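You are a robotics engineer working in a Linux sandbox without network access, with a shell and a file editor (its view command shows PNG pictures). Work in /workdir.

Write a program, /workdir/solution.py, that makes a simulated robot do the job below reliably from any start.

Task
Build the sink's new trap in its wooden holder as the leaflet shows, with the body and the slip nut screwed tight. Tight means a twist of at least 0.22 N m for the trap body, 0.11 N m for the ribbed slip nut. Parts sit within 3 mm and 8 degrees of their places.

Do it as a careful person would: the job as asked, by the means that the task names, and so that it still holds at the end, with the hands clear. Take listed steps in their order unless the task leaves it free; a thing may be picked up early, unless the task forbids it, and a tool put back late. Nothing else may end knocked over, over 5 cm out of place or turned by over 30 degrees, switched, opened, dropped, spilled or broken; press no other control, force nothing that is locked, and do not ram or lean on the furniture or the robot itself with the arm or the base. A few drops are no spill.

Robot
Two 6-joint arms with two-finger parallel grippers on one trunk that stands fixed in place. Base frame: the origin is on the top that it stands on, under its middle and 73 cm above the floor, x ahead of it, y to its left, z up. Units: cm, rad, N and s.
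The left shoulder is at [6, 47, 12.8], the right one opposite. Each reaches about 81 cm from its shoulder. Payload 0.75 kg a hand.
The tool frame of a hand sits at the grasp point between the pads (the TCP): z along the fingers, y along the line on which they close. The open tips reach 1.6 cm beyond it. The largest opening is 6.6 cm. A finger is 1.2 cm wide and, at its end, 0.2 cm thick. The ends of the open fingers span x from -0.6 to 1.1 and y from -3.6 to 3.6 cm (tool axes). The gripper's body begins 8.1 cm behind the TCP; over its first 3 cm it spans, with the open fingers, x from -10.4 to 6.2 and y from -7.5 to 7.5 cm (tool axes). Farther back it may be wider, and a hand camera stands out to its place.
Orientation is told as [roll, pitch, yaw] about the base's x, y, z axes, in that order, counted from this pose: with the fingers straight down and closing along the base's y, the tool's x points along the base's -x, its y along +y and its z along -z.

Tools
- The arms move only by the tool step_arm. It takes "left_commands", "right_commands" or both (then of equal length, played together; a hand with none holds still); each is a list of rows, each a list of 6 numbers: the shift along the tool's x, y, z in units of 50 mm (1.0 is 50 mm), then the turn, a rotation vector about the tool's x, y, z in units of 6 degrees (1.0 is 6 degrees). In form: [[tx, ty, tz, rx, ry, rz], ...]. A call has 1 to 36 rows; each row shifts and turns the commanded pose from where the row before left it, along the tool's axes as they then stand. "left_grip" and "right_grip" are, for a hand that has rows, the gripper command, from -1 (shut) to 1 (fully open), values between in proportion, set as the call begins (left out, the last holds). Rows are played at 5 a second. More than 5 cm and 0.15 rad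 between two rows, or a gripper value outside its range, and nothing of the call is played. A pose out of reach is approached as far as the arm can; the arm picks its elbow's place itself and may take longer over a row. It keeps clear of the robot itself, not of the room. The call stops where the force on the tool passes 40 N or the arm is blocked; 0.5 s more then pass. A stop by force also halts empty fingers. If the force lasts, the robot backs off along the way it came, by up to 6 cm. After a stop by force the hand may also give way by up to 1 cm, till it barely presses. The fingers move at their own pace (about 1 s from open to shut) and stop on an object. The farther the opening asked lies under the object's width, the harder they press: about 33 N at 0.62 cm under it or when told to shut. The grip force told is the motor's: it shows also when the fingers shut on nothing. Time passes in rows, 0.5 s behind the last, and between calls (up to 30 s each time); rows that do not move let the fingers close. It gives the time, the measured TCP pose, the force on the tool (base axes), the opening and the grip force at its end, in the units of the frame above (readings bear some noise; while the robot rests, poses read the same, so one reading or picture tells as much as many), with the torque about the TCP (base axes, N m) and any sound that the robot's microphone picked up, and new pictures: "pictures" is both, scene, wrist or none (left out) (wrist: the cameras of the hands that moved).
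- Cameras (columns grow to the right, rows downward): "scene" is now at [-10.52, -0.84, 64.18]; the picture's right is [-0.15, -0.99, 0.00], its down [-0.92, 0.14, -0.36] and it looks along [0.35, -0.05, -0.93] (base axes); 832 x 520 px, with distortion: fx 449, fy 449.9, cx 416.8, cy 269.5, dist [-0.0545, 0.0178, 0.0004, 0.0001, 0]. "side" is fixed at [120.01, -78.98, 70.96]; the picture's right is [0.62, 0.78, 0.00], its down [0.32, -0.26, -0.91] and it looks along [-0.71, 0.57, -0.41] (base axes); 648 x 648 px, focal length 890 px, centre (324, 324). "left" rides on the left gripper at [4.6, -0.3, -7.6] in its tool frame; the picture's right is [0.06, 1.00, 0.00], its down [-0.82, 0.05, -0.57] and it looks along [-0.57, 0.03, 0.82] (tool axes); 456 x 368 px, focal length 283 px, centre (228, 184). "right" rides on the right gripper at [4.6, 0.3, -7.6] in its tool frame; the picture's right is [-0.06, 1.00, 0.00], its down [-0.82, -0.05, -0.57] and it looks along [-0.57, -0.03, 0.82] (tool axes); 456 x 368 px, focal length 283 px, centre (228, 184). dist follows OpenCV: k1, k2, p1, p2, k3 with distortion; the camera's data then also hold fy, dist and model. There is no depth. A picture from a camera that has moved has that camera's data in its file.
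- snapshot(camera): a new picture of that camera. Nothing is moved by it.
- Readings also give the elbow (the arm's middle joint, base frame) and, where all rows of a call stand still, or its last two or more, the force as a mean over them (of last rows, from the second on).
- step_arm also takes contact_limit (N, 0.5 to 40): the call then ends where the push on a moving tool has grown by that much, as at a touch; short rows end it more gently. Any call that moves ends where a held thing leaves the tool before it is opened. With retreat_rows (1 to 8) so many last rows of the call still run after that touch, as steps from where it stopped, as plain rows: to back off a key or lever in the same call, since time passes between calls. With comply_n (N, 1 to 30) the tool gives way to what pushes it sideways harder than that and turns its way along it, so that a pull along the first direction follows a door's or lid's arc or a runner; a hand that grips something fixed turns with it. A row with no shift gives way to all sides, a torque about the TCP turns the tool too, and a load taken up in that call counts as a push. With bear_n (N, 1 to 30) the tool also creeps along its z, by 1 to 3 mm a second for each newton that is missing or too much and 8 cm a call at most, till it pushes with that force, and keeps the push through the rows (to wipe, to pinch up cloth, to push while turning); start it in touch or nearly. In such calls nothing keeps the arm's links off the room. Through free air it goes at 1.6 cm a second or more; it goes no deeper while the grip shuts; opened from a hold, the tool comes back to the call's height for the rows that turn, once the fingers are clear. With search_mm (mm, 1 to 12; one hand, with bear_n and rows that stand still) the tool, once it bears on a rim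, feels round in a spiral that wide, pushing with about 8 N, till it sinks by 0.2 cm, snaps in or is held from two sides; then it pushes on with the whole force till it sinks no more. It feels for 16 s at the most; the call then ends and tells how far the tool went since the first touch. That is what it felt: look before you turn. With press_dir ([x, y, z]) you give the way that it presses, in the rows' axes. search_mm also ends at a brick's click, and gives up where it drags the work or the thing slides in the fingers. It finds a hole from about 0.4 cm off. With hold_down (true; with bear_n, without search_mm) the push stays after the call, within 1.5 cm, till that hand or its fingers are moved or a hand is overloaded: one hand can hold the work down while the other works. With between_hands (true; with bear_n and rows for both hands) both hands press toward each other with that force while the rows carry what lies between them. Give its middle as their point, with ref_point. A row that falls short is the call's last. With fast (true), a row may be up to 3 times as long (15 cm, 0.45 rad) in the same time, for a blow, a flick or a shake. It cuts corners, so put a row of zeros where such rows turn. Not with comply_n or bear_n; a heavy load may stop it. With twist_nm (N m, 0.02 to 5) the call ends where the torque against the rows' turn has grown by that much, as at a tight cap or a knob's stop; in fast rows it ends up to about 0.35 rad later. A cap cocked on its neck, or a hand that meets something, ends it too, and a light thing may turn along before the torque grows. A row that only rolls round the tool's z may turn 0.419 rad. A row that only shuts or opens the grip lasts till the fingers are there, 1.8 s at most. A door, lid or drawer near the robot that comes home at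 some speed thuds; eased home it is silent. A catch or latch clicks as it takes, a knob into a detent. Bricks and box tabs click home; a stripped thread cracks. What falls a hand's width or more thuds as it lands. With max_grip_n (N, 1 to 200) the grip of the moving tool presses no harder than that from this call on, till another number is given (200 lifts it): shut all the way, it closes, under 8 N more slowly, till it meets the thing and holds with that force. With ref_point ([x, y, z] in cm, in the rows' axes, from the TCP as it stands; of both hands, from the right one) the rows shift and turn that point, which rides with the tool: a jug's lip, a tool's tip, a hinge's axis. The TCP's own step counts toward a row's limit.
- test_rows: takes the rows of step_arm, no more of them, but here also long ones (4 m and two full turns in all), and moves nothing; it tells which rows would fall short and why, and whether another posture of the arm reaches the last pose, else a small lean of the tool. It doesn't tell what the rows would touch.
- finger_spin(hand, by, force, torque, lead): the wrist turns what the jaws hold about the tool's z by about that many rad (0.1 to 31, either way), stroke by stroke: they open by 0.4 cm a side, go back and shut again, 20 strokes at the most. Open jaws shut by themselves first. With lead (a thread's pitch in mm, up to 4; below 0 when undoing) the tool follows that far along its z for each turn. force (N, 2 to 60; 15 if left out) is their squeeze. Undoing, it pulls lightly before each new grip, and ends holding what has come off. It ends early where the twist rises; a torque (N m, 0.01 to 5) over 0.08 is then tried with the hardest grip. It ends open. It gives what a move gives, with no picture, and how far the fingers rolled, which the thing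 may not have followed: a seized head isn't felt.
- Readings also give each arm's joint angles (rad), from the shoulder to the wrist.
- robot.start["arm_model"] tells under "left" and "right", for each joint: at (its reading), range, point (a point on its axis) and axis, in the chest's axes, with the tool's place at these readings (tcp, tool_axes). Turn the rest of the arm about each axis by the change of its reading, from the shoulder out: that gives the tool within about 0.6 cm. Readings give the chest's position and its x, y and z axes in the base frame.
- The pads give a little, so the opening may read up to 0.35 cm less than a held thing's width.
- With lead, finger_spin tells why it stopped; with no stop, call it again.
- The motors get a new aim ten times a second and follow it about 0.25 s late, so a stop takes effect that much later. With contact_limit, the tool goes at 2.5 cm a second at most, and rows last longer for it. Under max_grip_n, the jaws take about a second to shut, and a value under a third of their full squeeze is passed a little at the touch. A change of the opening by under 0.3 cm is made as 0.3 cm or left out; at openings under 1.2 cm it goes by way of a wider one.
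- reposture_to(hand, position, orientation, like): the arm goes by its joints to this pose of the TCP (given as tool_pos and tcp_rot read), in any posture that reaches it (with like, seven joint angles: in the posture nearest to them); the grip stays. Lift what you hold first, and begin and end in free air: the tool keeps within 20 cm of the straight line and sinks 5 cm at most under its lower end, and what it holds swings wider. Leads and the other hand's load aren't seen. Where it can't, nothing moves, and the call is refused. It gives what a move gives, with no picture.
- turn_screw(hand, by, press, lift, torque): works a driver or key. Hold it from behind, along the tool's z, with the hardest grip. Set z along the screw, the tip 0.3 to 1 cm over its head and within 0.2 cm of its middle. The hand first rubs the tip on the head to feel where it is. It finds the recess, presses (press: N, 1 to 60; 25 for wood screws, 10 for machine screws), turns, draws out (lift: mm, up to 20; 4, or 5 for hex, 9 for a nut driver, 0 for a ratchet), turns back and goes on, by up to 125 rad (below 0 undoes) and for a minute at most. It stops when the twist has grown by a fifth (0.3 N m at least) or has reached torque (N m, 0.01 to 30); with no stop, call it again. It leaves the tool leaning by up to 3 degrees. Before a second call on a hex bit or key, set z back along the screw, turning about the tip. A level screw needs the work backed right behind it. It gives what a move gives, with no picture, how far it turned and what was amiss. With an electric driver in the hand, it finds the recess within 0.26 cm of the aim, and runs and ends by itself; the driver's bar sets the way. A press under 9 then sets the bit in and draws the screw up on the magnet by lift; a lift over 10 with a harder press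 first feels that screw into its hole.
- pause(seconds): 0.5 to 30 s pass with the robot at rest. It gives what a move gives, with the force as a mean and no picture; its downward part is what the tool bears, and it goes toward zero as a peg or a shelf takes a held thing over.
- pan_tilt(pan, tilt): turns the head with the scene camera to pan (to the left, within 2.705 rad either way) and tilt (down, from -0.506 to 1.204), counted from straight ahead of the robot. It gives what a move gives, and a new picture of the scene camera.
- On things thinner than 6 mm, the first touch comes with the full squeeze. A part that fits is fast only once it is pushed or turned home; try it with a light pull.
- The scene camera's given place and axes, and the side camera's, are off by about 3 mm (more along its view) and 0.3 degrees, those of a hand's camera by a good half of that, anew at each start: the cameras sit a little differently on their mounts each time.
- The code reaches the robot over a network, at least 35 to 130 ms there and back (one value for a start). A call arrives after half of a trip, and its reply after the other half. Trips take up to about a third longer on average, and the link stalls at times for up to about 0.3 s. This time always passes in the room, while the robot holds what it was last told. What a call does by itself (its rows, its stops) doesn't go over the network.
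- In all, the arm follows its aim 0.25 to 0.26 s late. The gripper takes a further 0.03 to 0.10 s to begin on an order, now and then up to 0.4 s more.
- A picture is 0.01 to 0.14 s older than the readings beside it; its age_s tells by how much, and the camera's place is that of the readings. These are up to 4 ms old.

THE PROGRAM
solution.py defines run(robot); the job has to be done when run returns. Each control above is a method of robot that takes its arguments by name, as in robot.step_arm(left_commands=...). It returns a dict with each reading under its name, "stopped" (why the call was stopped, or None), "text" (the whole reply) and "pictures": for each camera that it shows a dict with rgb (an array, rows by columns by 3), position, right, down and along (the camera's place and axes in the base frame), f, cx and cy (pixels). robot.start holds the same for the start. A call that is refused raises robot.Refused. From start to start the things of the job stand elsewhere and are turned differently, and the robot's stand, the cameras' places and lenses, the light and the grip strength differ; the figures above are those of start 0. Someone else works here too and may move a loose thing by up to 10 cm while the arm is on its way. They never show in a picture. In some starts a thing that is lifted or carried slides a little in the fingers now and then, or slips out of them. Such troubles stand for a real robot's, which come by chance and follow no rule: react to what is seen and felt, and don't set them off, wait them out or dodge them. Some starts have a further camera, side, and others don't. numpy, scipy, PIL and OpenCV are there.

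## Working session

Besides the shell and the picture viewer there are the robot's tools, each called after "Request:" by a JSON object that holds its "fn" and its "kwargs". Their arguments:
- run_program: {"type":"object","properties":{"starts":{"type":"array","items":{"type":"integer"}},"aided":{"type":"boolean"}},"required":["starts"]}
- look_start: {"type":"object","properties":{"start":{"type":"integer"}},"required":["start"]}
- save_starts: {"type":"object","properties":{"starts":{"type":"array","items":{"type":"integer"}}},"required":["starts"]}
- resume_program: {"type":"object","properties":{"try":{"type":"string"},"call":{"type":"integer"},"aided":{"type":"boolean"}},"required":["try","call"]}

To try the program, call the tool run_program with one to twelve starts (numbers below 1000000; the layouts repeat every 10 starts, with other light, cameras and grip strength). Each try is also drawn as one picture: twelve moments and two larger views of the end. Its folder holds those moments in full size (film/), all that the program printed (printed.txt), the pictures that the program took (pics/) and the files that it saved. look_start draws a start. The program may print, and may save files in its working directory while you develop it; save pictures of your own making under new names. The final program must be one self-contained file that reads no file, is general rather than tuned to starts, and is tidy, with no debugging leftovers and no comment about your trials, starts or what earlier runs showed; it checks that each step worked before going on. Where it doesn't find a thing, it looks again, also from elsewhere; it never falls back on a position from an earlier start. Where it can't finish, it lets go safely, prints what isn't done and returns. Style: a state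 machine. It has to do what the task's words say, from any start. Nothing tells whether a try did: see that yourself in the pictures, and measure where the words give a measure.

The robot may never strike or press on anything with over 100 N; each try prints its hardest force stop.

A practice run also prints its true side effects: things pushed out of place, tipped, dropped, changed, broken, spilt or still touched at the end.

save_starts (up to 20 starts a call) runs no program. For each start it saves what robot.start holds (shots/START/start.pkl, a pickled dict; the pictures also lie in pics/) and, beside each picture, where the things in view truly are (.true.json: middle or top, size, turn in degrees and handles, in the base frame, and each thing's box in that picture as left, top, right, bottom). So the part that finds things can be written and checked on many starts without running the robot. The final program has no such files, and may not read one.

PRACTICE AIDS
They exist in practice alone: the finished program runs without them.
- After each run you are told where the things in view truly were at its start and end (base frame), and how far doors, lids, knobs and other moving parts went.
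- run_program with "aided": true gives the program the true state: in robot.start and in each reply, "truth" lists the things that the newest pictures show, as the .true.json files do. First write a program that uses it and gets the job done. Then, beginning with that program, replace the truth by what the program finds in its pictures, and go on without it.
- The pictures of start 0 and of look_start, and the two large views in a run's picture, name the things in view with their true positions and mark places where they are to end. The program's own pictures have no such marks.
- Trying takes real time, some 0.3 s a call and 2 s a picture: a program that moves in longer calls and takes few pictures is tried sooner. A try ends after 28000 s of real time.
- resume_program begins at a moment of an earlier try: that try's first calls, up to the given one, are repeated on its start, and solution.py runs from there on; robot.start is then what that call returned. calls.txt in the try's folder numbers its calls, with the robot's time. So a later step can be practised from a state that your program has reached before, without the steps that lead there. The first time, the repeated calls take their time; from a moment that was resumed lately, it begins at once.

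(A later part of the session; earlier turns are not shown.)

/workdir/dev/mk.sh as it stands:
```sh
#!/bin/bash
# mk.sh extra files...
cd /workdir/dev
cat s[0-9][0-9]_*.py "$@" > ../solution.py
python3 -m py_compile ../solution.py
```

```bash
cd /workdir/dev; cat s60_bench.py s70_plan.py
```

```text
# ---------------------------------------------------------------- what is known of the table


class Bench:
    """Where the things are, kept up to date from the pictures."""

    def __init__(self, arms):
        self.fixed = [Body("pole", SHAPES["pole"], pose())]
        self.fixed += [Body("arm foot", SHAPES["arm foot"], pose(arm.shoulder * (1, 1, 0))) for arm in arms]
        self.things = {}
        self.stack = []
        self.table_points = [arm.shoulder[:2] + circle(4)[:, :2] for arm in arms]
        self.table = planes_round(np.vstack(self.table_points))

    def bodies(self, but=()):
        return [body for name, body in self.things.items() if name not in but] + self.fixed

    def axis(self, height):
        return self.things["holder"].frame[:3, 3] + UP * height

    def clearance(self, points, but=()):
        return min(body.clearance(points) for body in self.bodies(but))

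    def loosen(self, name, height=None):
        """Allows for a stacked part having been touched: it may lean about the pocket, or about its own foot."""
        body = self.things[name]
        if height is not None:
            body.frame = pose(self.axis(height), about_z(heading(body.frame)))
        swing = lever(UP * (body.frame[2, 3] - 1.0))
        body.doubt = (swing @ spread(tilt=0.02) @ swing.T
                      + spread(0.07, 0.08, 0.03 if name == "seal" else 0.015, 0.15 * (name == "body")))

    def gap_under(self, body, swell=1.0):
        """How far a part's lowest points are over the table, or over the holder or the seal's rest if these are under it."""
        corners = carry(body.frame, body.corners * (swell, swell, 1.0))
        bottom = corners[:, 2].min()
        spots = corners[corners[:, 2] < bottom + 0.5] * (1, 1, 0)
        props = [self.things[name] for name in ("holder", "rest") if name in self.things]
        return bottom - max((height for height in (0.56, REST_HEIGHT, 2.02) for prop in props
                             if prop.clearance(spots + UP * (height - 0.1)) < 0), default=0.0)

    # ---- finding things

    def scan(self, view):
        return Scan(view, self.table, self.bodies())

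    def find_fixtures(self, scan):
        self.table_points += scan.table_points()
        self.table = planes_round(np.vstack(self.table_points))
        leaflet = scan.leaflet(self.table)
        if leaflet.support > max([0.2] + [body.support for body in self.fixed]):
            self.fixed = [body for body in self.fixed if body.name != "leaflet"] + [leaflet]
        holder = scan.wooden("holder", self.table, 110, 260, 0.0)
        if holder and sighted(holder):
            holder.doubt = spread()
            self.things["holder"] = holder

    def find_rest(self, scan):
        rest = scan.wooden("rest", self.table, 12, 50, math.pi / 2)
        if rest and rest.support > 0.35 and rest.seen > 20 and self.things["holder"].clearance(carry(rest.frame, [UP * 0.3])) > 0:
            rest.doubt = spread(0.35, yaw=0.03)
            self.things["rest"] = rest

    def find_parts(self, scan):
        """Looks for all parts standing on the table, and takes the clearest sightings first."""
        self.find_rest(scan)
        for least in (0.45, 0.12):
            found = [sighting for name in PARTS if name not in self.things for sighting in self.sightings(scan, name)]
            for likeness, body in sorted(found, key=lambda sighting: -sighting[0]):
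                if likeness > least and body.name not in self.things and self.may_be_there(body):
                    body.doubt = spread(0.4, yaw=0.15 * (body.name == "body"))
                    self.things[body.name] = body

    def find_stray(self, scan, name):
        """The sightings of a part that may lie anywhere and anyhow, as (likeness, body), the clearest first."""
        if name == "seal":
            self.find_rest(scan)
        found = [sighting for sighting in self.sightings(scan, name, stray=True) if self.may_be_there(sighting[1])]
        if name != "seal":
            found += self.sightings_on_stack(scan, name)
        return sorted(found, key=lambda sighting: -sighting[0])

    def sightings(self, scan, name, stray=False):
        found = []
        for lies in ways_to_rest(name, [0.0, *FALLS[name]] if stray else [0.0]):
            for cover, body in scan.candidates(name, lies, self.table, self.bodies(but=("rest", "holder"))):
                body.doubt = spread(0.3, yaw=0.12 * (len(lies) > 1))
                if stray:
                    self.prop_up(body, scan.view.eye)
                fit = Fit(scan.view, [body], self.bodies(but=("rest",)))
                fit.solve()
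                found.append((cover * body.support * min(1.0, body.seen / 25), body))
        return found

    def prop_up(self, body, eye):
        """Lifts a part along the line of sight onto what it lies on. If it touches something, it may be tilted."""
        sight, lift = eye - body.frame[:3, 3], -self.gap_under(body)
        if self.clearance(carry(body.frame, body.corners)) < 0.4:
            body.doubt = body.doubt + spread(0.0, 0.3, 0.1)
        elif fallen(body):
            body.doubt = body.doubt + spread(0.0, 0.05, 0.03)
        if lift > 0.3:
            body.frame = pose(sight * lift / sight[2]) @ body.frame

    def sightings_on_stack(self, scan, name):
        part, found = PARTS[name], []
        yaws = np.arange(12) * math.pi / 6 if name == "body" else [0.0]
        tilts = [np.zeros(3)] + ([] if name == "body" else list(circle(6) * 0.2))
        for height, yaw, tilt in itertools.product({part.home, part.lands, part.mouth}, yaws, tilts):
            body = Body(name, SHAPES[name], pose(self.axis(height), turn(tilt) @ about_z(yaw)),
                        spread(0.3, 0.25, 0.07, 0.2 * (name == "body")))
            Fit(scan.view, [body], self.bodies()).solve()
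            found.append((0.7 * scan.colour_of(body, self.bodies()) * body.support * min(1.0, body.seen / 60), body))
        return found

    def may_be_there(self, body):
        if self.gap_under(body, 0.7) < -0.9 or "rest" in self.things and self.gap_under(body, 1.2) > 0.6:
            return False
        others = self.bodies(but=("rest", "holder"))
        return (min(other.clearance(carry(body.frame, body.corners)) for other in others) > -0.7
                and body.clearance(np.vstack([carry(other.frame, other.corners) for other in others])) > -0.7
                and distance(self.table, body.frame[:2, 3]) < -1)

    # ---- with a hand's camera

    def look(self, hand):
        """Takes a picture and fits to it the held part, the hand's pose and the things. Returns the view."""
        view = hand.picture()
        if hand.held:
            swing = lever(hand.held.frame[:3, 3] - PAD)
            slide = swing @ np.diag([0.3, 0.0, 0.5, 0.0, 0.1, 0.0]) ** 2 @ swing.T
            self.refit(view, hand.held, [hand.fingers()], spread(0.1, 0.1, 0.02, 0.02), slide + spread(0.03, 0.0, 0.01, 0.03),
                       4 * slide + spread(0.1, 0.0, 0.03, 0.15))
        bodies, shifts = self.first_fit(hand, view)
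        kept = [body for body in bodies if body in shifts or self.sought_nearby(view, body)]
        slopes = hand.set_in_room(view)
        prior, fit = view.doubt, Fit(view, kept, self.bodies(but=[body.name for body in kept]))
        fit.place(np.concatenate([shifts.get(mover, np.zeros(6)) for mover in fit.movers]))
        if fit.refine() > 0.42:
            fit.keep()
            hand.learn(view, slopes, prior)
            for body in filter(sighted, fit.bodies):
                if body.name not in self.stack + ["holder"]:
                    body.doubt = body.doubt + spread(0.008 * norm(body.frame[:3, 3] - view.eye), yaw=0.01)
        else:
            fit.undo()
        return view

    def first_fit(self, hand, view):
        """Moves the view to where the things fit it best, allowing if need be for a hand that has gone astray.

        Returns the things in sight, and the shifts that this takes of the view and of those that are sighted.
        """
        trials = []
        for doubt in (hand.doubt, hand.doubt + hand.ASTRAY):
            hand.doubt = doubt
            hand.set_in_room(view)
            fit = Fit(view, list(self.things.values()), self.fixed)
            score, found = fit.solve() - 0.05 * len(trials), view.frame
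            shifts = {mover: shift for mover, shift in zip(fit.movers, fit.state.reshape(-1, 6))
                      if mover is view or sighted(mover)}
            fit.undo()
            trials.append((score, doubt, found, shifts) if len(shifts) > 1 else (-len(trials), doubt, view.frame, {}))
            if sum(body.seen * (0.15 - (body not in shifts)) for body in fit.bodies) >= 0:
                break
        _, hand.doubt, view.frame, shifts = max(trials, key=lambda trial: trial[0])
        view.doubt = spread()
        return fit.bodies, shifts

    def sought_nearby(self, view, body):
        body.support = 0.0
        if body.seen < 40 or body.name == "holder":
            return False
        wider = spread(0.25, 0.1, 0.03) if body.name in self.stack else spread(0.45, yaw=0.1 * (lean(body.frame) > 0.2))
        return self.refit(view, body, self.bodies(), wider, keep=False)

    @staticmethod
    def refit(view, body, others, *extras, keep=True):
        """Fits one body with more and more doubt, till it is sighted; otherwise it stays as it was."""
        doubt = body.doubt
        for extra in extras:
            body.doubt = doubt + extra
            fit = Fit(view, [body], others)
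            fit.solve()
            if sighted(body):
                if keep:
                    fit.keep()
                return True
            fit.undo()
        body.doubt = doubt
        return False

    def darkness(self, view, frame):
        """How much of the seal's top shows dark if it is at this pose on the cup; 0 if too little of it is in sight."""
        cup = self.things["cup"]
        top, rim = carry(frame, circle(60) * SEAL_WALL + UP * 0.3), carry(cup.frame, circle(60) * 2.25 + UP * 6.0)
        top, rim = (view.sample(view.smooth, view.project(points[view.sees(points, [cup])])).mean(1) for points in (top, rim))
        return float((top < 0.5 * np.percentile(rim, 70)).mean()) if min(len(top), len(rim)) >= 12 else 0.0

    def read_yaw(self, view, name, period):
        """Finds how a part is turned from its one piece that is not round."""
        body = self.things[name]
        others = self.bodies()
        turned = [Body(name, body.pieces[1:], body.frame @ pose(axes=about_z(yaw)), spread(0.03, yaw=0.03))
                  for yaw in np.arange(0, period, period / 24)]
        others = [other for other in others if other is not body] + [Body(name, body.pieces[:1], body.frame)]
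        view.doubt = spread()
        best = max(turned, key=lambda piece: Fit(view, [piece], others).search())
        Fit(view, [best], others).refine()
        if best.support > 0.5 and best.seen >= 12:
            body.frame = pose(body.frame[:3, 3], best.frame[:3, :3])
            return True
        return False


# ---------------------------------------------------------------- planning


class Grip:
    """A way to take a part: the tool's axes, and its offset from the part's origin."""

    def __init__(self, body, axes, offset, opening=FULL_OPENING):
        self.body, self.axes, self.offset, self.opening = body, axes, offset, opening

    def pose(self, above=0.0):
        return pose(self.body.frame[:3, 3] + self.offset + UP * above, self.axes)

    def leaning(self, angle):
        """The same grip with the hand leant back about the pads, which takes the arm farther."""
        axes = self.axes @ leaning(angle)
        return Grip(self.body, axes, self.offset + (self.axes - axes) @ PAD + UP * 0.3 * abs(angle), self.opening)


def leaning(angle):
    """The turn, in the tool's axes, that leans the hand toward its camera's side."""
    return turn([0.0, -angle, 0.0])


def rightings(name, axis):
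    """For a part with this axis in the tool's frame: the tilts at which the hand can set it down, each with its lean."""
    held, period = math.atan2(axis[0], -axis[2]), math.pi * (1 if name in TWO_ENDED else 2)
    ways = [(tilt, wrap(side * tilt - held, period)) for tilt in [0.0, *FALLS[name]] for side in ((1, -1) if tilt else (1,))]
    return [(tilt, angle) for tilt, angle in ways if -0.75 < angle < 1.05]


class Planner:
    """Chooses poses and ways on which a hand and its load keep clear of everything."""

    ROLLS = np.arange(-5, 6) * 0.5
    LEANS = (0.0, 0.17, 0.34, 0.5)
    HOVER = 6.5
    ELBOW_OVERHANG = 8.0

    def __init__(self, bench):
        self.bench = bench
        self.shunned = []

    def clearance(self, hand, tools, opening=None, but=()):
        """The least clearance at these poses of the tool. A wall may stand not far beyond the table's edge."""
        points = hand_points(hand.opening if opening is None else opening)
        over_table = min(carry(tool, points[points[:, 2] < -3])[:, 2].min() for tool in tools)
        if hand.held:
            points = np.vstack([points, carry(hand.held.frame, hand.held.corners)])
        elbows = np.array([hand.arm.shoulder + hand.arm.to_elbow(tool) for tool in tools])
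        overhang = distance(self.bench.table, elbows[:, :2]).max()
        return min(self.bench.clearance(np.vstack([carry(tool, points) for tool in tools]), but),
                   self.ELBOW_OVERHANG - overhang, over_table)

    def room(self, hand, tools, opening=None, but=()):
        """That clearance, or less than zero if one of the poses is out of reach."""
        return self.clearance(hand, tools, opening, but) if all(map(hand.arm.reaches, tools)) else -1.0

    def route(self, hand, goal, start=None):
        """The shortest way to the goal with room enough, as a list of poses, or None."""
        arm, start = hand.arm, hand.pose if start is None else start
        ends = [start[:3, 3], goal[:3, 3]]
        rolls = [arm.roll(start), arm.roll(goal)]
        wanted = min(2.0, 0.85 * min(self.clearance(hand, [start]), self.room(hand, [goal])))
        heights = (12.0, 17.0, 22.0, 27.0)
        overs = [[arm.upright(np.r_[end[:2], max(height, end[2])], roll) for height in heights]
                 for end, roll in zip(ends, rolls)]
        middles = [arm.upright(spot + UP * height, roll) for spot in lattice((6, 30), (-30, 30), 6.0).reshape(-1, 3)
                   for height in heights for roll in {0.0, rolls[1]}]
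        ways = [[]] + [[via] for via in overs[0] + overs[1] + middles] + [list(pair) for pair in zip(*overs)]
        ways += [[overs[0][0], via, overs[1][0]] for via in middles]

        def length(way):
            return sum(norm(b[:3, 3] - a[:3, 3]) + 2.0 for a, b in zip([start] + way, way + [goal]))

        def is_clear(a, b):
            count = int(norm(b[:3, 3] - a[:3, 3]) / 2 + abs(arm.roll(b) - arm.roll(a)) * 4) + 2
            return self.clearance(hand, arm.between(a, b, np.linspace(0, 1, count)[1:])) >= wanted

        for way in sorted(ways, key=length):
            if wanted > 0 and all(self.room(hand, [via]) >= wanted for via in way):
                if all(is_clear(a, b) for a, b in zip([start] + way, way + [goal])):
                    return way + [goal]
        return None

    def best_of(self, hand, options, least=0.4):
        """Of (score, room, poses, choice), the best choice that the hand can get to and through."""
        def merit(option):
            return option[0] - 2.0 * sum(norm(twist_between(option[2][0], tool) * TURN_WEIGHT) < 14 for tool in self.shunned)

        for _, _, poses, choice in sorted((option for option in options if option[1] > least), key=merit, reverse=True)[:10]:
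            way = self.route(hand, poses[0])
            if way and hand.can_go(*way, *poses[1:]):
                return choice
        return None

    def leans(self, hand, part):
        """The leans of the hand with which it reaches well enough to put this part in its place."""
        tool = hand.arm.upright(self.bench.axis(part.mouth + part.grip + 3.0), 0.0)
        return [angle for angle in self.LEANS if hand.arm.spare_reach(tool @ pose(axes=leaning(angle))) > 3.0]

    def standing_grips(self, hand, body):
        """Grips from above, as (merit, grip). The seal is taken by its wall, where it juts out if it is on its rest."""
        part, spot, rest = PARTS[body.name], body.frame[:3, 3], self.bench.things.get("rest")
        turns = [hand.arm.upright(spot, roll)[:3, :3] for roll in self.ROLLS]
        if body.name == "seal" and rest and spot[2] > 0.9 and rest.clearance(spot[None]) < 1.0:
            turns = [about_z(heading(rest.frame) + side * math.pi / 2) @ FINGERS_DOWN for side in (-1, 1)]
        turns = [turn_onto(UP, body.frame[:3, 2]) @ axes for axes in turns]
        if body.name == "seal":
            grips = [Grip(body, axes, axes @ (-0.35, side * SEAL_WALL, -part.grip), 1.4) for axes in turns for side in (-1, 1)]
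        else:
            grips = [Grip(body, axes, axes @ (-0.05 if part.twist else -0.3, 0.0, -part.grip)) for axes in turns]
        far_enough = self.leans(hand, part)
        return [(-4.0 * angle - 5.0 * (angle not in far_enough) - 8.0 * self.shortfall(grip), grip.leaning(angle))
                for grip in grips for angle in self.LEANS]

    def shortfall(self, grip):
        """How far above their depth the fingertips are stopped by what the part lies on."""
        tips = carry(grip.pose(), [(0.35, side * (grip.opening / 2 + 0.1), 1.6) for side in (-1, 1)])
        return next((lift for lift in np.arange(0.0, 1.0, 0.05) if tips[:, 2].min() + lift >= 0
                     and self.bench.clearance(tips + UP * lift, but=(grip.body.name,)) >= 0), 1.0)

    def fallen_grips(self, hand, body):
        """Grips across a part that has fallen over, as (merit, grip); best are those that let it be set upright."""
        axis, falls = body.frame[:3, 2], FALLS[body.name]
        waist = falls[min(falls, key=lambda tilt: abs(tilt - tilt_of(body.frame)))]
        turns = [about_z(math.atan2(axis[1], axis[0]) + half) @ FINGERS_DOWN for half in (0.0, math.pi)]
        if lean(body.frame) < 0.15:
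            turns = [hand.arm.upright(body.frame[:3, 3], roll)[:3, :3] for roll in self.ROLLS]
        grips, opening = [], min(FULL_OPENING, 2 * np.abs(body.corners[:, :2]).max() + 1.6)
        for upright, angle, aside in itertools.product(turns, np.arange(-0.7, 1.01, 0.1), (0.0, -0.4, 0.4)):
            axes = turn(axis * aside) @ upright @ leaning(angle)
            grip = Grip(body, axes, axis * waist - axes @ (0.3, 0.0, 0.8), opening)
            for tilt, then in rightings(body.name, axis @ axes)[:1]:
                strain = max(abs(angle - 0.15), abs(then - 0.15)) + abs(aside)
                grips.append((-6.0 * tilt - 4.0 * strain - 20.0 * self.shortfall(grip), grip))
        return grips

    def grip_options(self, hand, body):
        options, thin = [], body.name == "seal"
        for merit, grip in self.fallen_grips(hand, body) if fallen(body) else self.standing_grips(hand, body):
            poses = [grip.pose(self.HOVER), grip.pose(self.HOVER / 2), grip.pose(0.7 * thin)]
            room = self.room(hand, poses, grip.opening, but=(body.name, "rest" if thin else None))
            score = min(room, 2.5) + 0.5 * min(hand.arm.spare_reach(poses[0]), 4.0) - 0.4 * abs(hand.arm.roll(poses[0]))
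            options.append((score + merit, room, [poses[0], poses[-1]], grip))
        return options

    def grip_for(self, hand, body):
        return self.best_of(hand, self.grip_options(hand, body), least=0.25)

    def putting_options(self, hand, seat, above):
        """Ways to bring the held part down onto a seat, each with the turn about the seat's axis as its choice."""
        options = []
        for yaw in np.arange(12) * math.pi / 6:
            if hand.held.name != "cup" or abs(wrap(yaw, math.pi / 3)) < 0.01:
                tool = seat @ pose(axes=about_z(yaw)) @ inverse(hand.held.frame)
                room = self.room(hand, [raised(tool, above), raised(tool, above / 2), tool], but=self.bench.stack + ["holder"])
                score = min(room, 2.5) + 0.5 * min(hand.arm.spare_reach(raised(tool, above)), 4.0)
                options.append((score - 0.6 * abs(hand.arm.roll(tool)), room, [raised(tool, above), tool],
                                pose(axes=about_z(yaw))))
        return options

    def free_spot(self, hand):
        """A roomy place on the table at which to set the held part down as upright as can be, as the part's pose.

        If it has to lie, it is laid across the arm, for the hand leans farthest to the sides.
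        """
        arm, held = hand.arm, hand.held
        spots = [spot for spot in lattice((-6, 36), (-42, 42), 3.0).reshape(-1, 3)
                 if distance(self.bench.table, spot[:2]) < -9 and 24 < norm((spot - arm.shoulder)[:2]) < 52]
        rings = [circle(16) * radius + UP * height for radius, height in ((3.0, 0.3), (7.0, 0.3), (15.0, 9.0))]
        scores = np.array([np.mean([self.bench.clearance(ring + spot) for ring in rings]) - 0.02 * norm(spot - hand.pose[:3, 3])
                           for spot in spots])
        for tilt, angle in rightings(held.name, held.frame[:3, 2]):
            options = []
            for index, roll in itertools.product(np.argsort(-scores)[:24], self.ROLLS):
                axes = arm.upright(spots[index], roll)[:3, :3] @ leaning(angle) @ held.frame[:3, :3]
                seat = pose(spots[index]) @ resting(held.name, axes)
                tools = [raised(seat, above) @ inverse(held.frame) for above in (4.0, 0.4)]
                room = self.room(hand, tools)
                score = scores[index] + min(room, 2.5) + 0.5 * min(arm.spare_reach(tools[0]), 4.0)
                options.append((score - (2.0 * abs(abs(roll) - 1.5) if tilt else 0.6 * abs(roll)), room, tools, seat))
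            seat = self.best_of(hand, options, least=0.8)
            if seat is not None:
                return seat
        return None

    def viewpoint(self, hand, body, back, over, roll=0.0):
        """A pose for the tool, about so far back from the body and over its foot, from which its camera sees it well."""
        options = []
        for turned, farther in itertools.product(self.ROLLS, (0.0, 3.0, 6.0, 10.0, 14.0)):
            tool = hand.arm.upright(body.frame[:3, 3] + UP * (over + 0.5 * farther), turned)
            tool[:3, 3] += tool[:3, 0] * (back + farther)
            room = self.room(hand, [tool])
            if room > 2.0:
                view = hand.carry_view(copy.copy(hand.camera), tool)
                edges = carry(body.frame, body.edges(view.eye, 1.0)[0])
                seen = view.sees(edges, self.bench.bodies(but=(body.name,))).mean()
                options.append((4 * seen - abs(turned - roll) - 0.15 * farther, room, [tool], tool))
        return self.best_of(hand, options)

    def fingertips_at(self, hand, spot, across):
        """An upright pose with the fingertips on both sides of this spot of the stack, closing about along the given way."""
        options = []
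        for side, off in itertools.product((-1, 1), (0.0, -0.3, 0.3, -0.6, 0.6)):
            axes = about_z(math.atan2(across[1], across[0]) + side * math.pi / 2 + off) @ FINGERS_DOWN
            tool = pose(spot - axes @ (0.35, 0.0, 1.6), axes)
            room = self.room(hand, [raised(tool, 5.0), tool], FULL_OPENING, but=self.bench.stack + ["holder"])
            options.append((-abs(hand.arm.roll(tool)) - 3 * abs(off), room, [raised(tool, 5.0), tool], tool))
        return self.best_of(hand, options)

    def stroke(self, hand, spot):
        """The longest run of wrist rolls with room for them at this spot, from its first to its last."""
        rolls = np.arange(2.4, -2.41, -0.2)
        clear = [self.room(hand, [hand.arm.upright(spot, roll + beyond) for beyond in (0.1, -0.3)], FULL_OPENING,
                           but=self.bench.stack) > 1.0 for roll in rolls]
        runs = [[roll for roll, _ in run] for free, run in itertools.groupby(zip(rolls, clear), lambda pair: pair[1]) if free]
        run = max(runs, key=len, default=[0.4, -0.4])
        return run[0], run[-1]
```

```bash
cd /workdir/dev; cat s80_job.py
```

```text
# ---------------------------------------------------------------- the job


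class Setback(Exception):
    """A step did not go as meant."""


class Job:
    """The state machine: each state is a method that returns the next state."""

    MOST_DETOURS = 14

    def __init__(self, robot):
        self.robot = robot
        self.hands = [Hand(robot, side) for side in ("left", "right")]
        self.bench = Bench([hand.arm for hand in self.hands])
        self.planner = Planner(self.bench)
        self.todo = list(PARTS)
        self.detours = collections.Counter()
        self.hand, self.grip, self.guesses = self.hands[0], None, []
        self.turned, self.idle_twists = 0.0, []

    def run(self):
        state = self.survey
        while state:
            state = self.attempt(state)

    def attempt(self, state):
        self.detours[self.name] += {self.recover: 1, self.set_down: 1, self.free_seal: 2, self.find: 3}.get(state, 0)
        if self.detours[self.name] > self.MOST_DETOURS:
            state = self.finish
        try:
            return state()
        except (Setback, self.robot.Refused) as reason:
            print("setback while at %s (%s): %s" % (state.__name__, self.name, reason))
            return None if state == self.finish else self.recover

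    @property
    def name(self):
        return self.todo[0] if self.todo else "end"

    @property
    def part(self):
        return PARTS[self.name]

    # ---- helpers

    def travel(self, hand, goal):
        way = self.planner.route(hand, goal)
        if way is None:
            raise Setback("no clear way")
        stopped = hand.move(*way)
        if stopped:
            self.planner.shunned.append(goal)
            raise Setback(stopped)

    def park(self, hand):
        side = np.sign(hand.arm.shoulder[1])
        spots = [hand.arm.upright(np.array([x, side * y, 26.0]), 0.0) for x, y in ((24, 36), (20, 30), (14, 26))]
        spot = max(spots, key=lambda spot: min(3.0, self.planner.room(hand, [spot])))
        if norm(hand.miss(spot)) > 3.0:
            self.travel(hand, spot)

    def nearest_hand(self, spot, lead=0.0):
        """The hand whose shoulder is nearest; the working hand counts as nearer by lead."""
        return min(self.hands, key=lambda hand: norm(spot - hand.arm.shoulder) - lead * (hand is self.hand))

    def take_turn(self, hand):
        """Makes this the working hand; the first time, it learns from the holder where it truly is."""
        for other in self.hands:
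            if other is not hand:
                self.park(other)
        self.hand = hand
        if hand.calibrated:
            return hand
        holder, mounted, sightings = self.bench.things["holder"], False, 0
        for back, over, roll in ((7, 17, 0.0), (5, 12, 1.0), (5, 14, -1.0), (9, 15, 0.5), (9, 20, -0.5)):
            mounted = mounted or hand.find_mount()
            sightings += bool(self.look_at(holder, back, over, roll)) and sighted(holder)
            if sightings == 3:
                hand.calibrated = True
                return hand
        raise Setback("the hand's camera does not find the holder")

    def look_at(self, body, back, over, roll=0.0):
        """Returns the view, or None if there is no place from which to see the body."""
        spot = self.planner.viewpoint(self.hand, body, back, over, roll)
        if spot is None:
            return None
        self.travel(self.hand, spot)
        return self.bench.look(self.hand)

    def head_picture(self, pan):
        return View(self.robot.pan_tilt(pan=pan, tilt=1.2)["pictures"]["scene"])

    def head_view(self, pan):
        """A picture from the head, brought into line with what is known."""
        view = self.head_picture(pan)
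        view.doubt = spread(0.3, 0.3, 0.005, 0.005)
        known = [Body(body.name, body.pieces, body.frame, body.doubt) for body in self.bench.things.values()]
        fit = Fit(view, known, self.bench.fixed)
        if fit.solve() < 0.35:
            fit.undo()
        view.doubt = spread()
        return view

    def lose(self, body, reason):
        """Ends the step: the part is to be sought anew, first about this body."""
        if body.name in self.bench.stack:
            self.bench.stack.remove(body.name)
        self.bench.things[body.name], self.guesses = body, [body]
        raise Setback(reason)

    def confirm(self, body):
        self.bench.look(self.hand)
        if not sighted(body):
            self.lose(body, "it is not where it was seen")

    def grasp(self, force):
        hand = self.hand
        hand.shut(force)
        hand.held = self.bench.things.pop(self.name)
        hand.held.frame = inverse(hand.pose) @ hand.held.frame
        hand.held.doubt = spread(0.12, 0.08, 0.02)
        if self.name != "seal":
            hand.held.frame[1, 3] = 0.0
        self.feel_hold()

    def feel_hold(self):
        hand = self.hand
        if hand.opening < self.part.width:
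            spot, hand.held = hand.load[:3, 3], None
            over_stack = norm((spot - self.bench.axis(0))[:2]) < 3.0
            spot = self.bench.axis(min(spot[2], self.part.mouth)) if over_stack else spot * (1, 1, 0)
            self.lose(Body(self.name, SHAPES[self.name], pose(spot)), "the fingers are empty")

    def see_hold(self):
        self.feel_hold()
        self.bench.look(self.hand)
        if not sighted(self.hand.held):
            raise Setback("the held part is not seen as expected")

    def release(self):
        hand, body = self.hand, self.hand.held
        body.frame, hand.held = hand.load, None
        body.doubt = spread(0.2, yaw=0.08 * (body.name == "body"))
        self.bench.things[body.name] = body
        hand.open(2.6 if body.name == "seal" else FULL_OPENING)
        return body

    def feel_for_pocket(self):
        """Turns the cup to and fro on the pocket's mouth till it sinks in, and so learns how it is turned in the fingers."""
        hand = self.hand
        start = hand.load
        for angle in [0.05] * 4 + [-0.05] * 12 + [0.05] * 15:
            step = np.r_[0.5 * (self.bench.axis(0) - hand.load[:3, 3])[:2], 0.0, UP * angle]
            hand.shift(lever(hand.pose[:3, 3] - hand.load[:3, 3]) @ step)
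            for _ in range(4):
                if hand.load[2, 3] < start[2, 3] - 0.25:
                    hand.held.frame = hand.held.frame @ pose(axes=about_z(heading(start) - heading(hand.load) - 0.3 * angle))
                    return
                if hand.extra_push() < 4.0:
                    hand.shift([0, 0, -0.15, 0, 0, 0])
        raise Setback("the cup does not find the pocket")

    def rise_clear(self):
        """Goes straight up till the hand and its load are free of what stands round them."""
        hand = self.hand
        for height in np.arange(0.0, 16.0, 1.5):
            higher = raised(hand.pose, height + 1.5)
            lowest = (carry(hand.load, hand.held.corners) if hand.held else carry(hand.pose, [(0, 0, 1.6)]))[:, 2].min()
            if hand.arm.spare_reach(higher) < 1.5 or (
                    lowest + height > 3.0 and self.planner.room(hand, [raised(hand.pose, height)]) > 2.0):
                break
        hand.rise(max(height, 1.5))

    # ---- states

    def survey(self):
        bench = self.bench
        bench.find_fixtures(bench.scan(self.head_picture(0.0)))
        for hand in self.hands:
            self.park(hand)
        for pan in (0.0, 0.7, -0.7):
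            scan = bench.scan(self.head_picture(pan))
            bench.find_fixtures(scan)
            if "holder" in bench.things:
                bench.find_parts(scan)
                return self.choose
        raise Setback("the holder is not found")

    def choose(self):
        """Takes on the next part, with the hand that is best placed for it."""
        if not self.todo:
            return self.finish
        if self.guesses or self.name not in self.bench.things:
            return self.examine if self.guesses else self.find
        body, scores = self.bench.things[self.name], {}
        for hand in self.hands:
            options = [option[0] for option in self.planner.grip_options(hand, body) if option[1] > 0.25]
            if options:
                scores[hand] = max(options) + 0.5 * hand.calibrated + 0.2 * (hand is self.hand)
        for hand in sorted(scores, key=scores.get, reverse=True):
            self.take_turn(hand)
            self.grip = self.planner.grip_for(hand, body)
            if self.grip:
                return self.pick
        return self.lose(body, "no hand can get at it")

    def find(self):
        """Looks round with the head for what may be the part; failing these, the whole table is to be examined."""
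        bench, sightings = self.bench, []
        for hand in self.hands:
            self.park(hand)
        for pan in (0.0, 0.8, -0.8):
            sightings += bench.find_stray(bench.scan(self.head_view(pan)), self.name)
            if sightings and sightings[0][0] > 0.45:
                break
        for likeness, body in sorted(sightings, key=lambda sighting: -sighting[0]):
            if likeness > 0.12 and len(self.guesses) < 3 and all(apart(body, guess) > 5.0 for guess in self.guesses):
                self.guesses.append(body)
        spots = sorted(lattice((-9, 42), (-42, 42), 16.8).reshape(-1, 3), key=lambda spot: norm(spot - bench.axis(0)))
        self.guesses += [Body(self.name, SHAPES[self.name], pose(spot)) for spot in spots
                         if distance(bench.table, spot[:2]) < 0 and bench.clearance(spot[None] + UP * 3.0) > 0]
        return self.choose

    def examine(self):
        """Looks from near by, round the next place where the part may be, for however it may lie."""
        bench, guess = self.bench, self.guesses.pop(0)
        if self.name == "seal" and apart(guess, bench.things["cup"]) < 7.0 and guess.frame[2, 3] > 4.0:
            bench.stack.append("seal")
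            return self.check
        bench.things[self.name] = Body(self.name, [Flat(blocks=[guess.corners])], guess.frame)
        try:
            self.take_turn(self.nearest_hand(guess.frame[:3, 3], 12.0)).open()
            view = self.look_at(guess, 7.0, 16.0)
        finally:
            del bench.things[self.name]
        for likeness, body in bench.find_stray(bench.scan(view), self.name)[:1] if view else ():
            if likeness > 0.2 and self.seen_again(body):
                self.guesses = []
                off = body.frame[:3, 3] - bench.axis(self.part.lands)
                if norm(off[:2]) < 0.35 and -1.7 < off[2] < 0.3 and tilt_of(body.frame) < 0.12:
                    bench.stack.append(self.name)
                    return self.regrip if self.part.twist else self.check
        return self.choose

    def seen_again(self, body):
        """Takes a sighting for true if it holds from another side."""
        self.bench.things[self.name] = body
        body.doubt = 2 * body.doubt + spread(0.2)
        self.look_at(body, 7.0, 11.0, 1.0 if self.hand.arm.roll(self.hand.pose) < 0.4 else -0.5)
        if not sighted(body):
            del self.bench.things[self.name]
        return sighted(body)

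    def pick(self):
        hand, grip, body = self.hand, self.grip, self.grip.body
        askew = tilt_of(body.frame) > 0.3
        hand.open(grip.opening)
        if self.name == "cup" and not askew:
            for roll in (0.0, 1.0, -1.0):
                view = self.look_at(body, 7.0, 9.0, roll)
                if not view or not sighted(body) or self.bench.read_yaw(view, "cup", math.pi / 3):
                    break
        self.travel(hand, grip.pose(self.planner.HOVER))
        for above in (3.0, 0.0):
            self.confirm(body)
            if not hand.lower_to(grip.pose(above), within=0.1) and norm(hand.miss(grip.pose(above))) > 0.45:
                raise Setback("the fingers met something")
        if hand.extra_push() > 2.5:
            hand.shift([0, 0, 0.08, 0, 0, 0])
        self.confirm(body)
        self.grasp(self.part.force)
        if self.name == "seal" and hand.opening > 0.5:
            self.lose(self.release(), "the fingers hold more than the seal")
        hand.rise(self.planner.HOVER)
        self.see_hold()
        return self.set_down if askew and self.name != "seal" else self.place

    def set_down(self):
        """Puts the held part on a free spot of the table, upright if the hand can turn it so far, to take it anew."""
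        hand = self.hand
        seat = self.planner.free_spot(hand)
        if seat is None:
            raise Setback("no free spot on the table")
        self.travel(hand, raised(seat, 4.0) @ inverse(hand.held.frame))
        self.feel_hold()
        self.bench.look(hand)
        hand.lower_to(raised(seat, 0.8) @ inverse(hand.held.frame), within=0.3)
        hand.land(seat @ inverse(hand.held.frame))
        self.guesses = [self.release()]
        self.rise_clear()
        return self.choose

    def place(self):
        hand, part, bench = self.hand, self.part, self.bench
        guide, mouth = bench.things[part.on], part.mouth - part.lands

        def seat(above=0.0):
            return guide.frame @ pose(UP * (part.lands - guide.frame[2, 3] + above))

        turned = self.planner.best_of(hand, self.planner.putting_options(hand, seat(), mouth + 3.0))
        if turned is None:
            return self.set_down

        def tool(above=0.0):
            aside = UP[[0, 2, 1]] * np.sign(hand.held.frame[1, 3]) * 0.12 * (self.name == "seal")
            return seat(above) @ turned @ inverse(hand.held.frame) @ pose(aside)

        self.travel(hand, tool(mouth + 3.0))
        self.see_hold()
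        hand.lower_to(tool(mouth + 0.7))
        self.see_hold()
        allowed = 0.28 if part.twist and mouth < 1 else 0.4
        for aside in np.vstack([np.zeros((2, 3)), circle(6)[[0, 3, 1, 4, 2, 5]] * 0.12]):
            if hand.land(pose(aside) @ tool(), ledges=(mouth,)) > allowed:
                self.see_hold()
            above = -hand.miss(tool())[2]
            if above <= allowed:
                break
            if self.name == "cup" and above > mouth - 0.5:
                self.feel_for_pocket()
            else:
                hand.shift([0, 0, 0.7, 0, 0, 0])
        else:
            raise Setback("it sticks %.1f mm above its seat" % (-10 * hand.miss(tool())[2]))
        if self.name == "seal" and norm(hand.miss(tool())[:2]) > 0.14:
            hand.shift([0, 0, 0.9, 0, 0, 0])
            hand.lower_to(tool(above - 0.08))
        self.feel_hold()
        bench.stack.append(self.name)
        self.turned, self.idle_twists = 0.0, []
        if not part.twist:
            return self.check
        return self.screw if lean(hand.pose) < 0.08 else self.regrip

    def check_seal(self):
        """Tells from three sides whether the seal lies flat on the cup's shoulder, hangs slanted on its rim, or is gone."""
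        hand, bench = self.hand, self.bench
        cup, seal, shares = bench.things["cup"], bench.things["seal"], np.zeros(len(SEAL_LIES))
        hand.rise(2.0)
        hand.open()
        for roll in np.array([1.0, 0.0, -1.0]) * math.copysign(1.1, hand.arm.roll(hand.pose)):
            bench.loosen("seal", self.part.home)
            view = self.look_at(seal, 7.0, 8.0, roll) or bench.look(hand)
            shares += np.array([bench.darkness(view, cup.frame @ lie) for lie in SEAL_LIES]) / 3
        if shares[0] > max(0.6, shares[1:].max() + 0.12):
            self.todo.pop(0)
            return self.choose
        if shares.max() < 0.78:
            return self.lose(Body("seal", SHAPES["seal"], pose(bench.axis(0))), "it is not on the cup")
        seal.frame = cup.frame @ SEAL_LIES[1 + shares[1:].argmax()]
        return self.free_seal

    def free_seal(self):
        """The fingers spread inside the slanted seal to centre it, then press it level and down past the cup's rim."""
        bench = self.bench
        hand = self.take_turn(self.nearest_hand(bench.axis(0)))
        hand.open(1.2)
        tool = self.planner.fingertips_at(hand, bench.axis(6.62), bench.things["seal"].frame[:3, 2])
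        if tool is None:
            raise Setback("the fingertips can't get at it")
        self.travel(hand, raised(tool, 4.5))
        for above in (1.6, 0.0):
            bench.look(hand)
            hand.lower_to(raised(tool, above))
        for opening in (2.8, 3.65, 2.0):
            hand.open(opening)
        hand.rise(3.0)
        hand.open(5.0)
        for above in (1.1, -0.4):
            bench.look(hand)
            hand.lower_to(raised(tool, above))
        hand.open()
        return self.check

    def screw(self):
        """One stroke of the wrist, down the thread."""
        hand, part = self.hand, self.part
        last = self.planner.stroke(hand, hand.pose[:3, 3])[1]
        while hand.arm.roll(hand.pose) - last > 0.1:
            angle = min(1.2, hand.arm.roll(hand.pose) - last)
            foot = hand.load[:3, 3]
            stopped = hand.roll_by(angle, 0.5 * (self.bench.axis(0) - foot)[:2], THREAD_LEAD * angle / (2 * math.pi),
                                   0.07 if foot[2] < part.home + 0.3 else 0.14, twist_nm=0.2)
            self.turned += angle
            if not stopped and hand.twist < self.idle_twist() + 0.15:
                self.idle_twists.append(hand.twist)
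            elif self.tighten():
                return self.check
        if self.turned > 45:
            raise Setback("the thread does not take")
        return self.regrip

    def idle_twist(self):
        return float(np.median(self.idle_twists)) if self.idle_twists else 0.2

    def tighten(self):
        """Turns on in small steps till the twist, less the wrist's own friction, is well over what tight means."""
        most = 0.0
        for _ in range(16):
            self.hand.roll_by(0.025)
            most = max(most, self.hand.twist - self.idle_twist())
            if most > 0.33:
                break
        print("%s: twist %.2f N m" % (self.name, most))
        return most > self.part.twist + 0.04

    def regrip(self):
        """Takes the part on the thread anew, with an upright hand and the wrist wound back."""
        hand, part = self.hand, self.part
        body = self.release() if hand.held else self.bench.things[self.name]
        self.bench.loosen(self.name, body.frame[2, 3])
        spot = carry(body.frame, UP * part.grip)
        if lean(hand.pose) < 0.08 and norm(hand.pose[:3, 3] - spot) < 1.5:
            hand.rise(1.5)
            first = self.planner.stroke(hand, spot)[0]
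            hand.spin(hand.arm.roll(hand.pose) - first)
        else:
            self.rise_clear()
            hand = self.take_turn(self.nearest_hand(spot))
            first = self.planner.stroke(hand, spot)[0]
            hand.open()
            self.travel(hand, hand.arm.upright(spot + UP * self.planner.HOVER, first))
            self.bench.look(hand)
            hand.lower_to(hand.arm.upright(carry(body.frame, UP * (part.grip + 2.0)), first), within=0.15)
        self.bench.look(hand)
        if not hand.lower_to(hand.arm.upright(carry(body.frame, UP * part.grip), first), within=0.1):
            raise Setback("the fingers met something")
        self.grasp(200 if self.name == "body" else 16)
        return self.screw

    def check(self):
        """Lets go, and sees whether the part sits where it should."""
        hand, bench = self.hand, self.bench
        body = self.release() if hand.held else bench.things[self.name]
        bench.loosen(self.name, self.part.home)
        for name in bench.stack[:-1]:
            bench.loosen(name)
        self.rise_clear()
        if self.name == "seal":
            return self.check_seal
        for roll in (None, 0.0, 1.0, -1.0):
            if roll is None or not self.look_at(body, 8.0, self.part.height + 7.0, roll):
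                bench.look(hand)
            off = body.frame[:3, 3] - bench.axis(self.part.home)
            if sighted(body) and norm(off[:2]) < 0.35 and abs(off[2]) < 0.25 and lean(body.frame) < 0.18:
                self.todo.pop(0)
                return self.choose
            bench.loosen(self.name, self.part.home)
        return self.lose(body, "it does not sit in its place")

    def recover(self):
        hand, bench = self.hand, self.bench
        if "holder" not in bench.things or not any(each.calibrated for each in self.hands):
            return self.survey
        if hand.held and self.name in bench.stack:
            self.release()
        if hand.held:
            hand.shut(self.part.force)
            self.feel_hold()
        self.rise_clear()
        for name in bench.stack:
            bench.loosen(name)
        if self.name in bench.stack:
            return self.regrip if self.part.twist else self.check
        if not hand.held:
            return self.choose
        upright = abs(hand.held.frame[0, 2]) < 0.55 and hand.held.frame[2, 2] < 0
        return self.place if upright and self.detours[self.name] % 3 else self.set_down

    def finish(self):
        for name in self.todo:
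            print("not done:", name)
        if self.hand.held and self.name not in self.bench.stack:
            with contextlib.suppress(Setback, self.robot.Refused):
                self.set_down()
        for hand in self.hands:
            self.hand = hand
            hand.open()
            hand.held = None
            self.rise_clear()
            self.park(hand)


def run(robot):
    Job(robot).run()
```

```bash
cd /workdir/dev; mkdir -p bak3; cp s[0-9][0-9]_*.py dev0.py dev1.py bak3/; ./mk.sh; wc ../solution.py; python3 -m pyflakes ../solution.py 2>&1 | head; grep -n "truth\|open(\"\|pickle\|print(" ../solution.py; cat sumry.sh
```

```text
 2017 11483 98936 ../solution.py
python3.13: No module named pyflakes
1564:            print("setback while at %s (%s): %s" % (state.__name__, self.name, reason))
1936:        print("%s: twist %.2f N m" % (self.name, most))
2004:            print("not done:", name)
#!/bin/bash
cd /workdir/runs; for d in $1*; do echo "$d $(grep END $d/log.txt | cut -c5-200) $(grep -c 'seal free_seal' $d/log.txt)fs"; grep '!! setback' $d/log.txt | cut -c20-120 | sort | uniq -c | head -5; done
```

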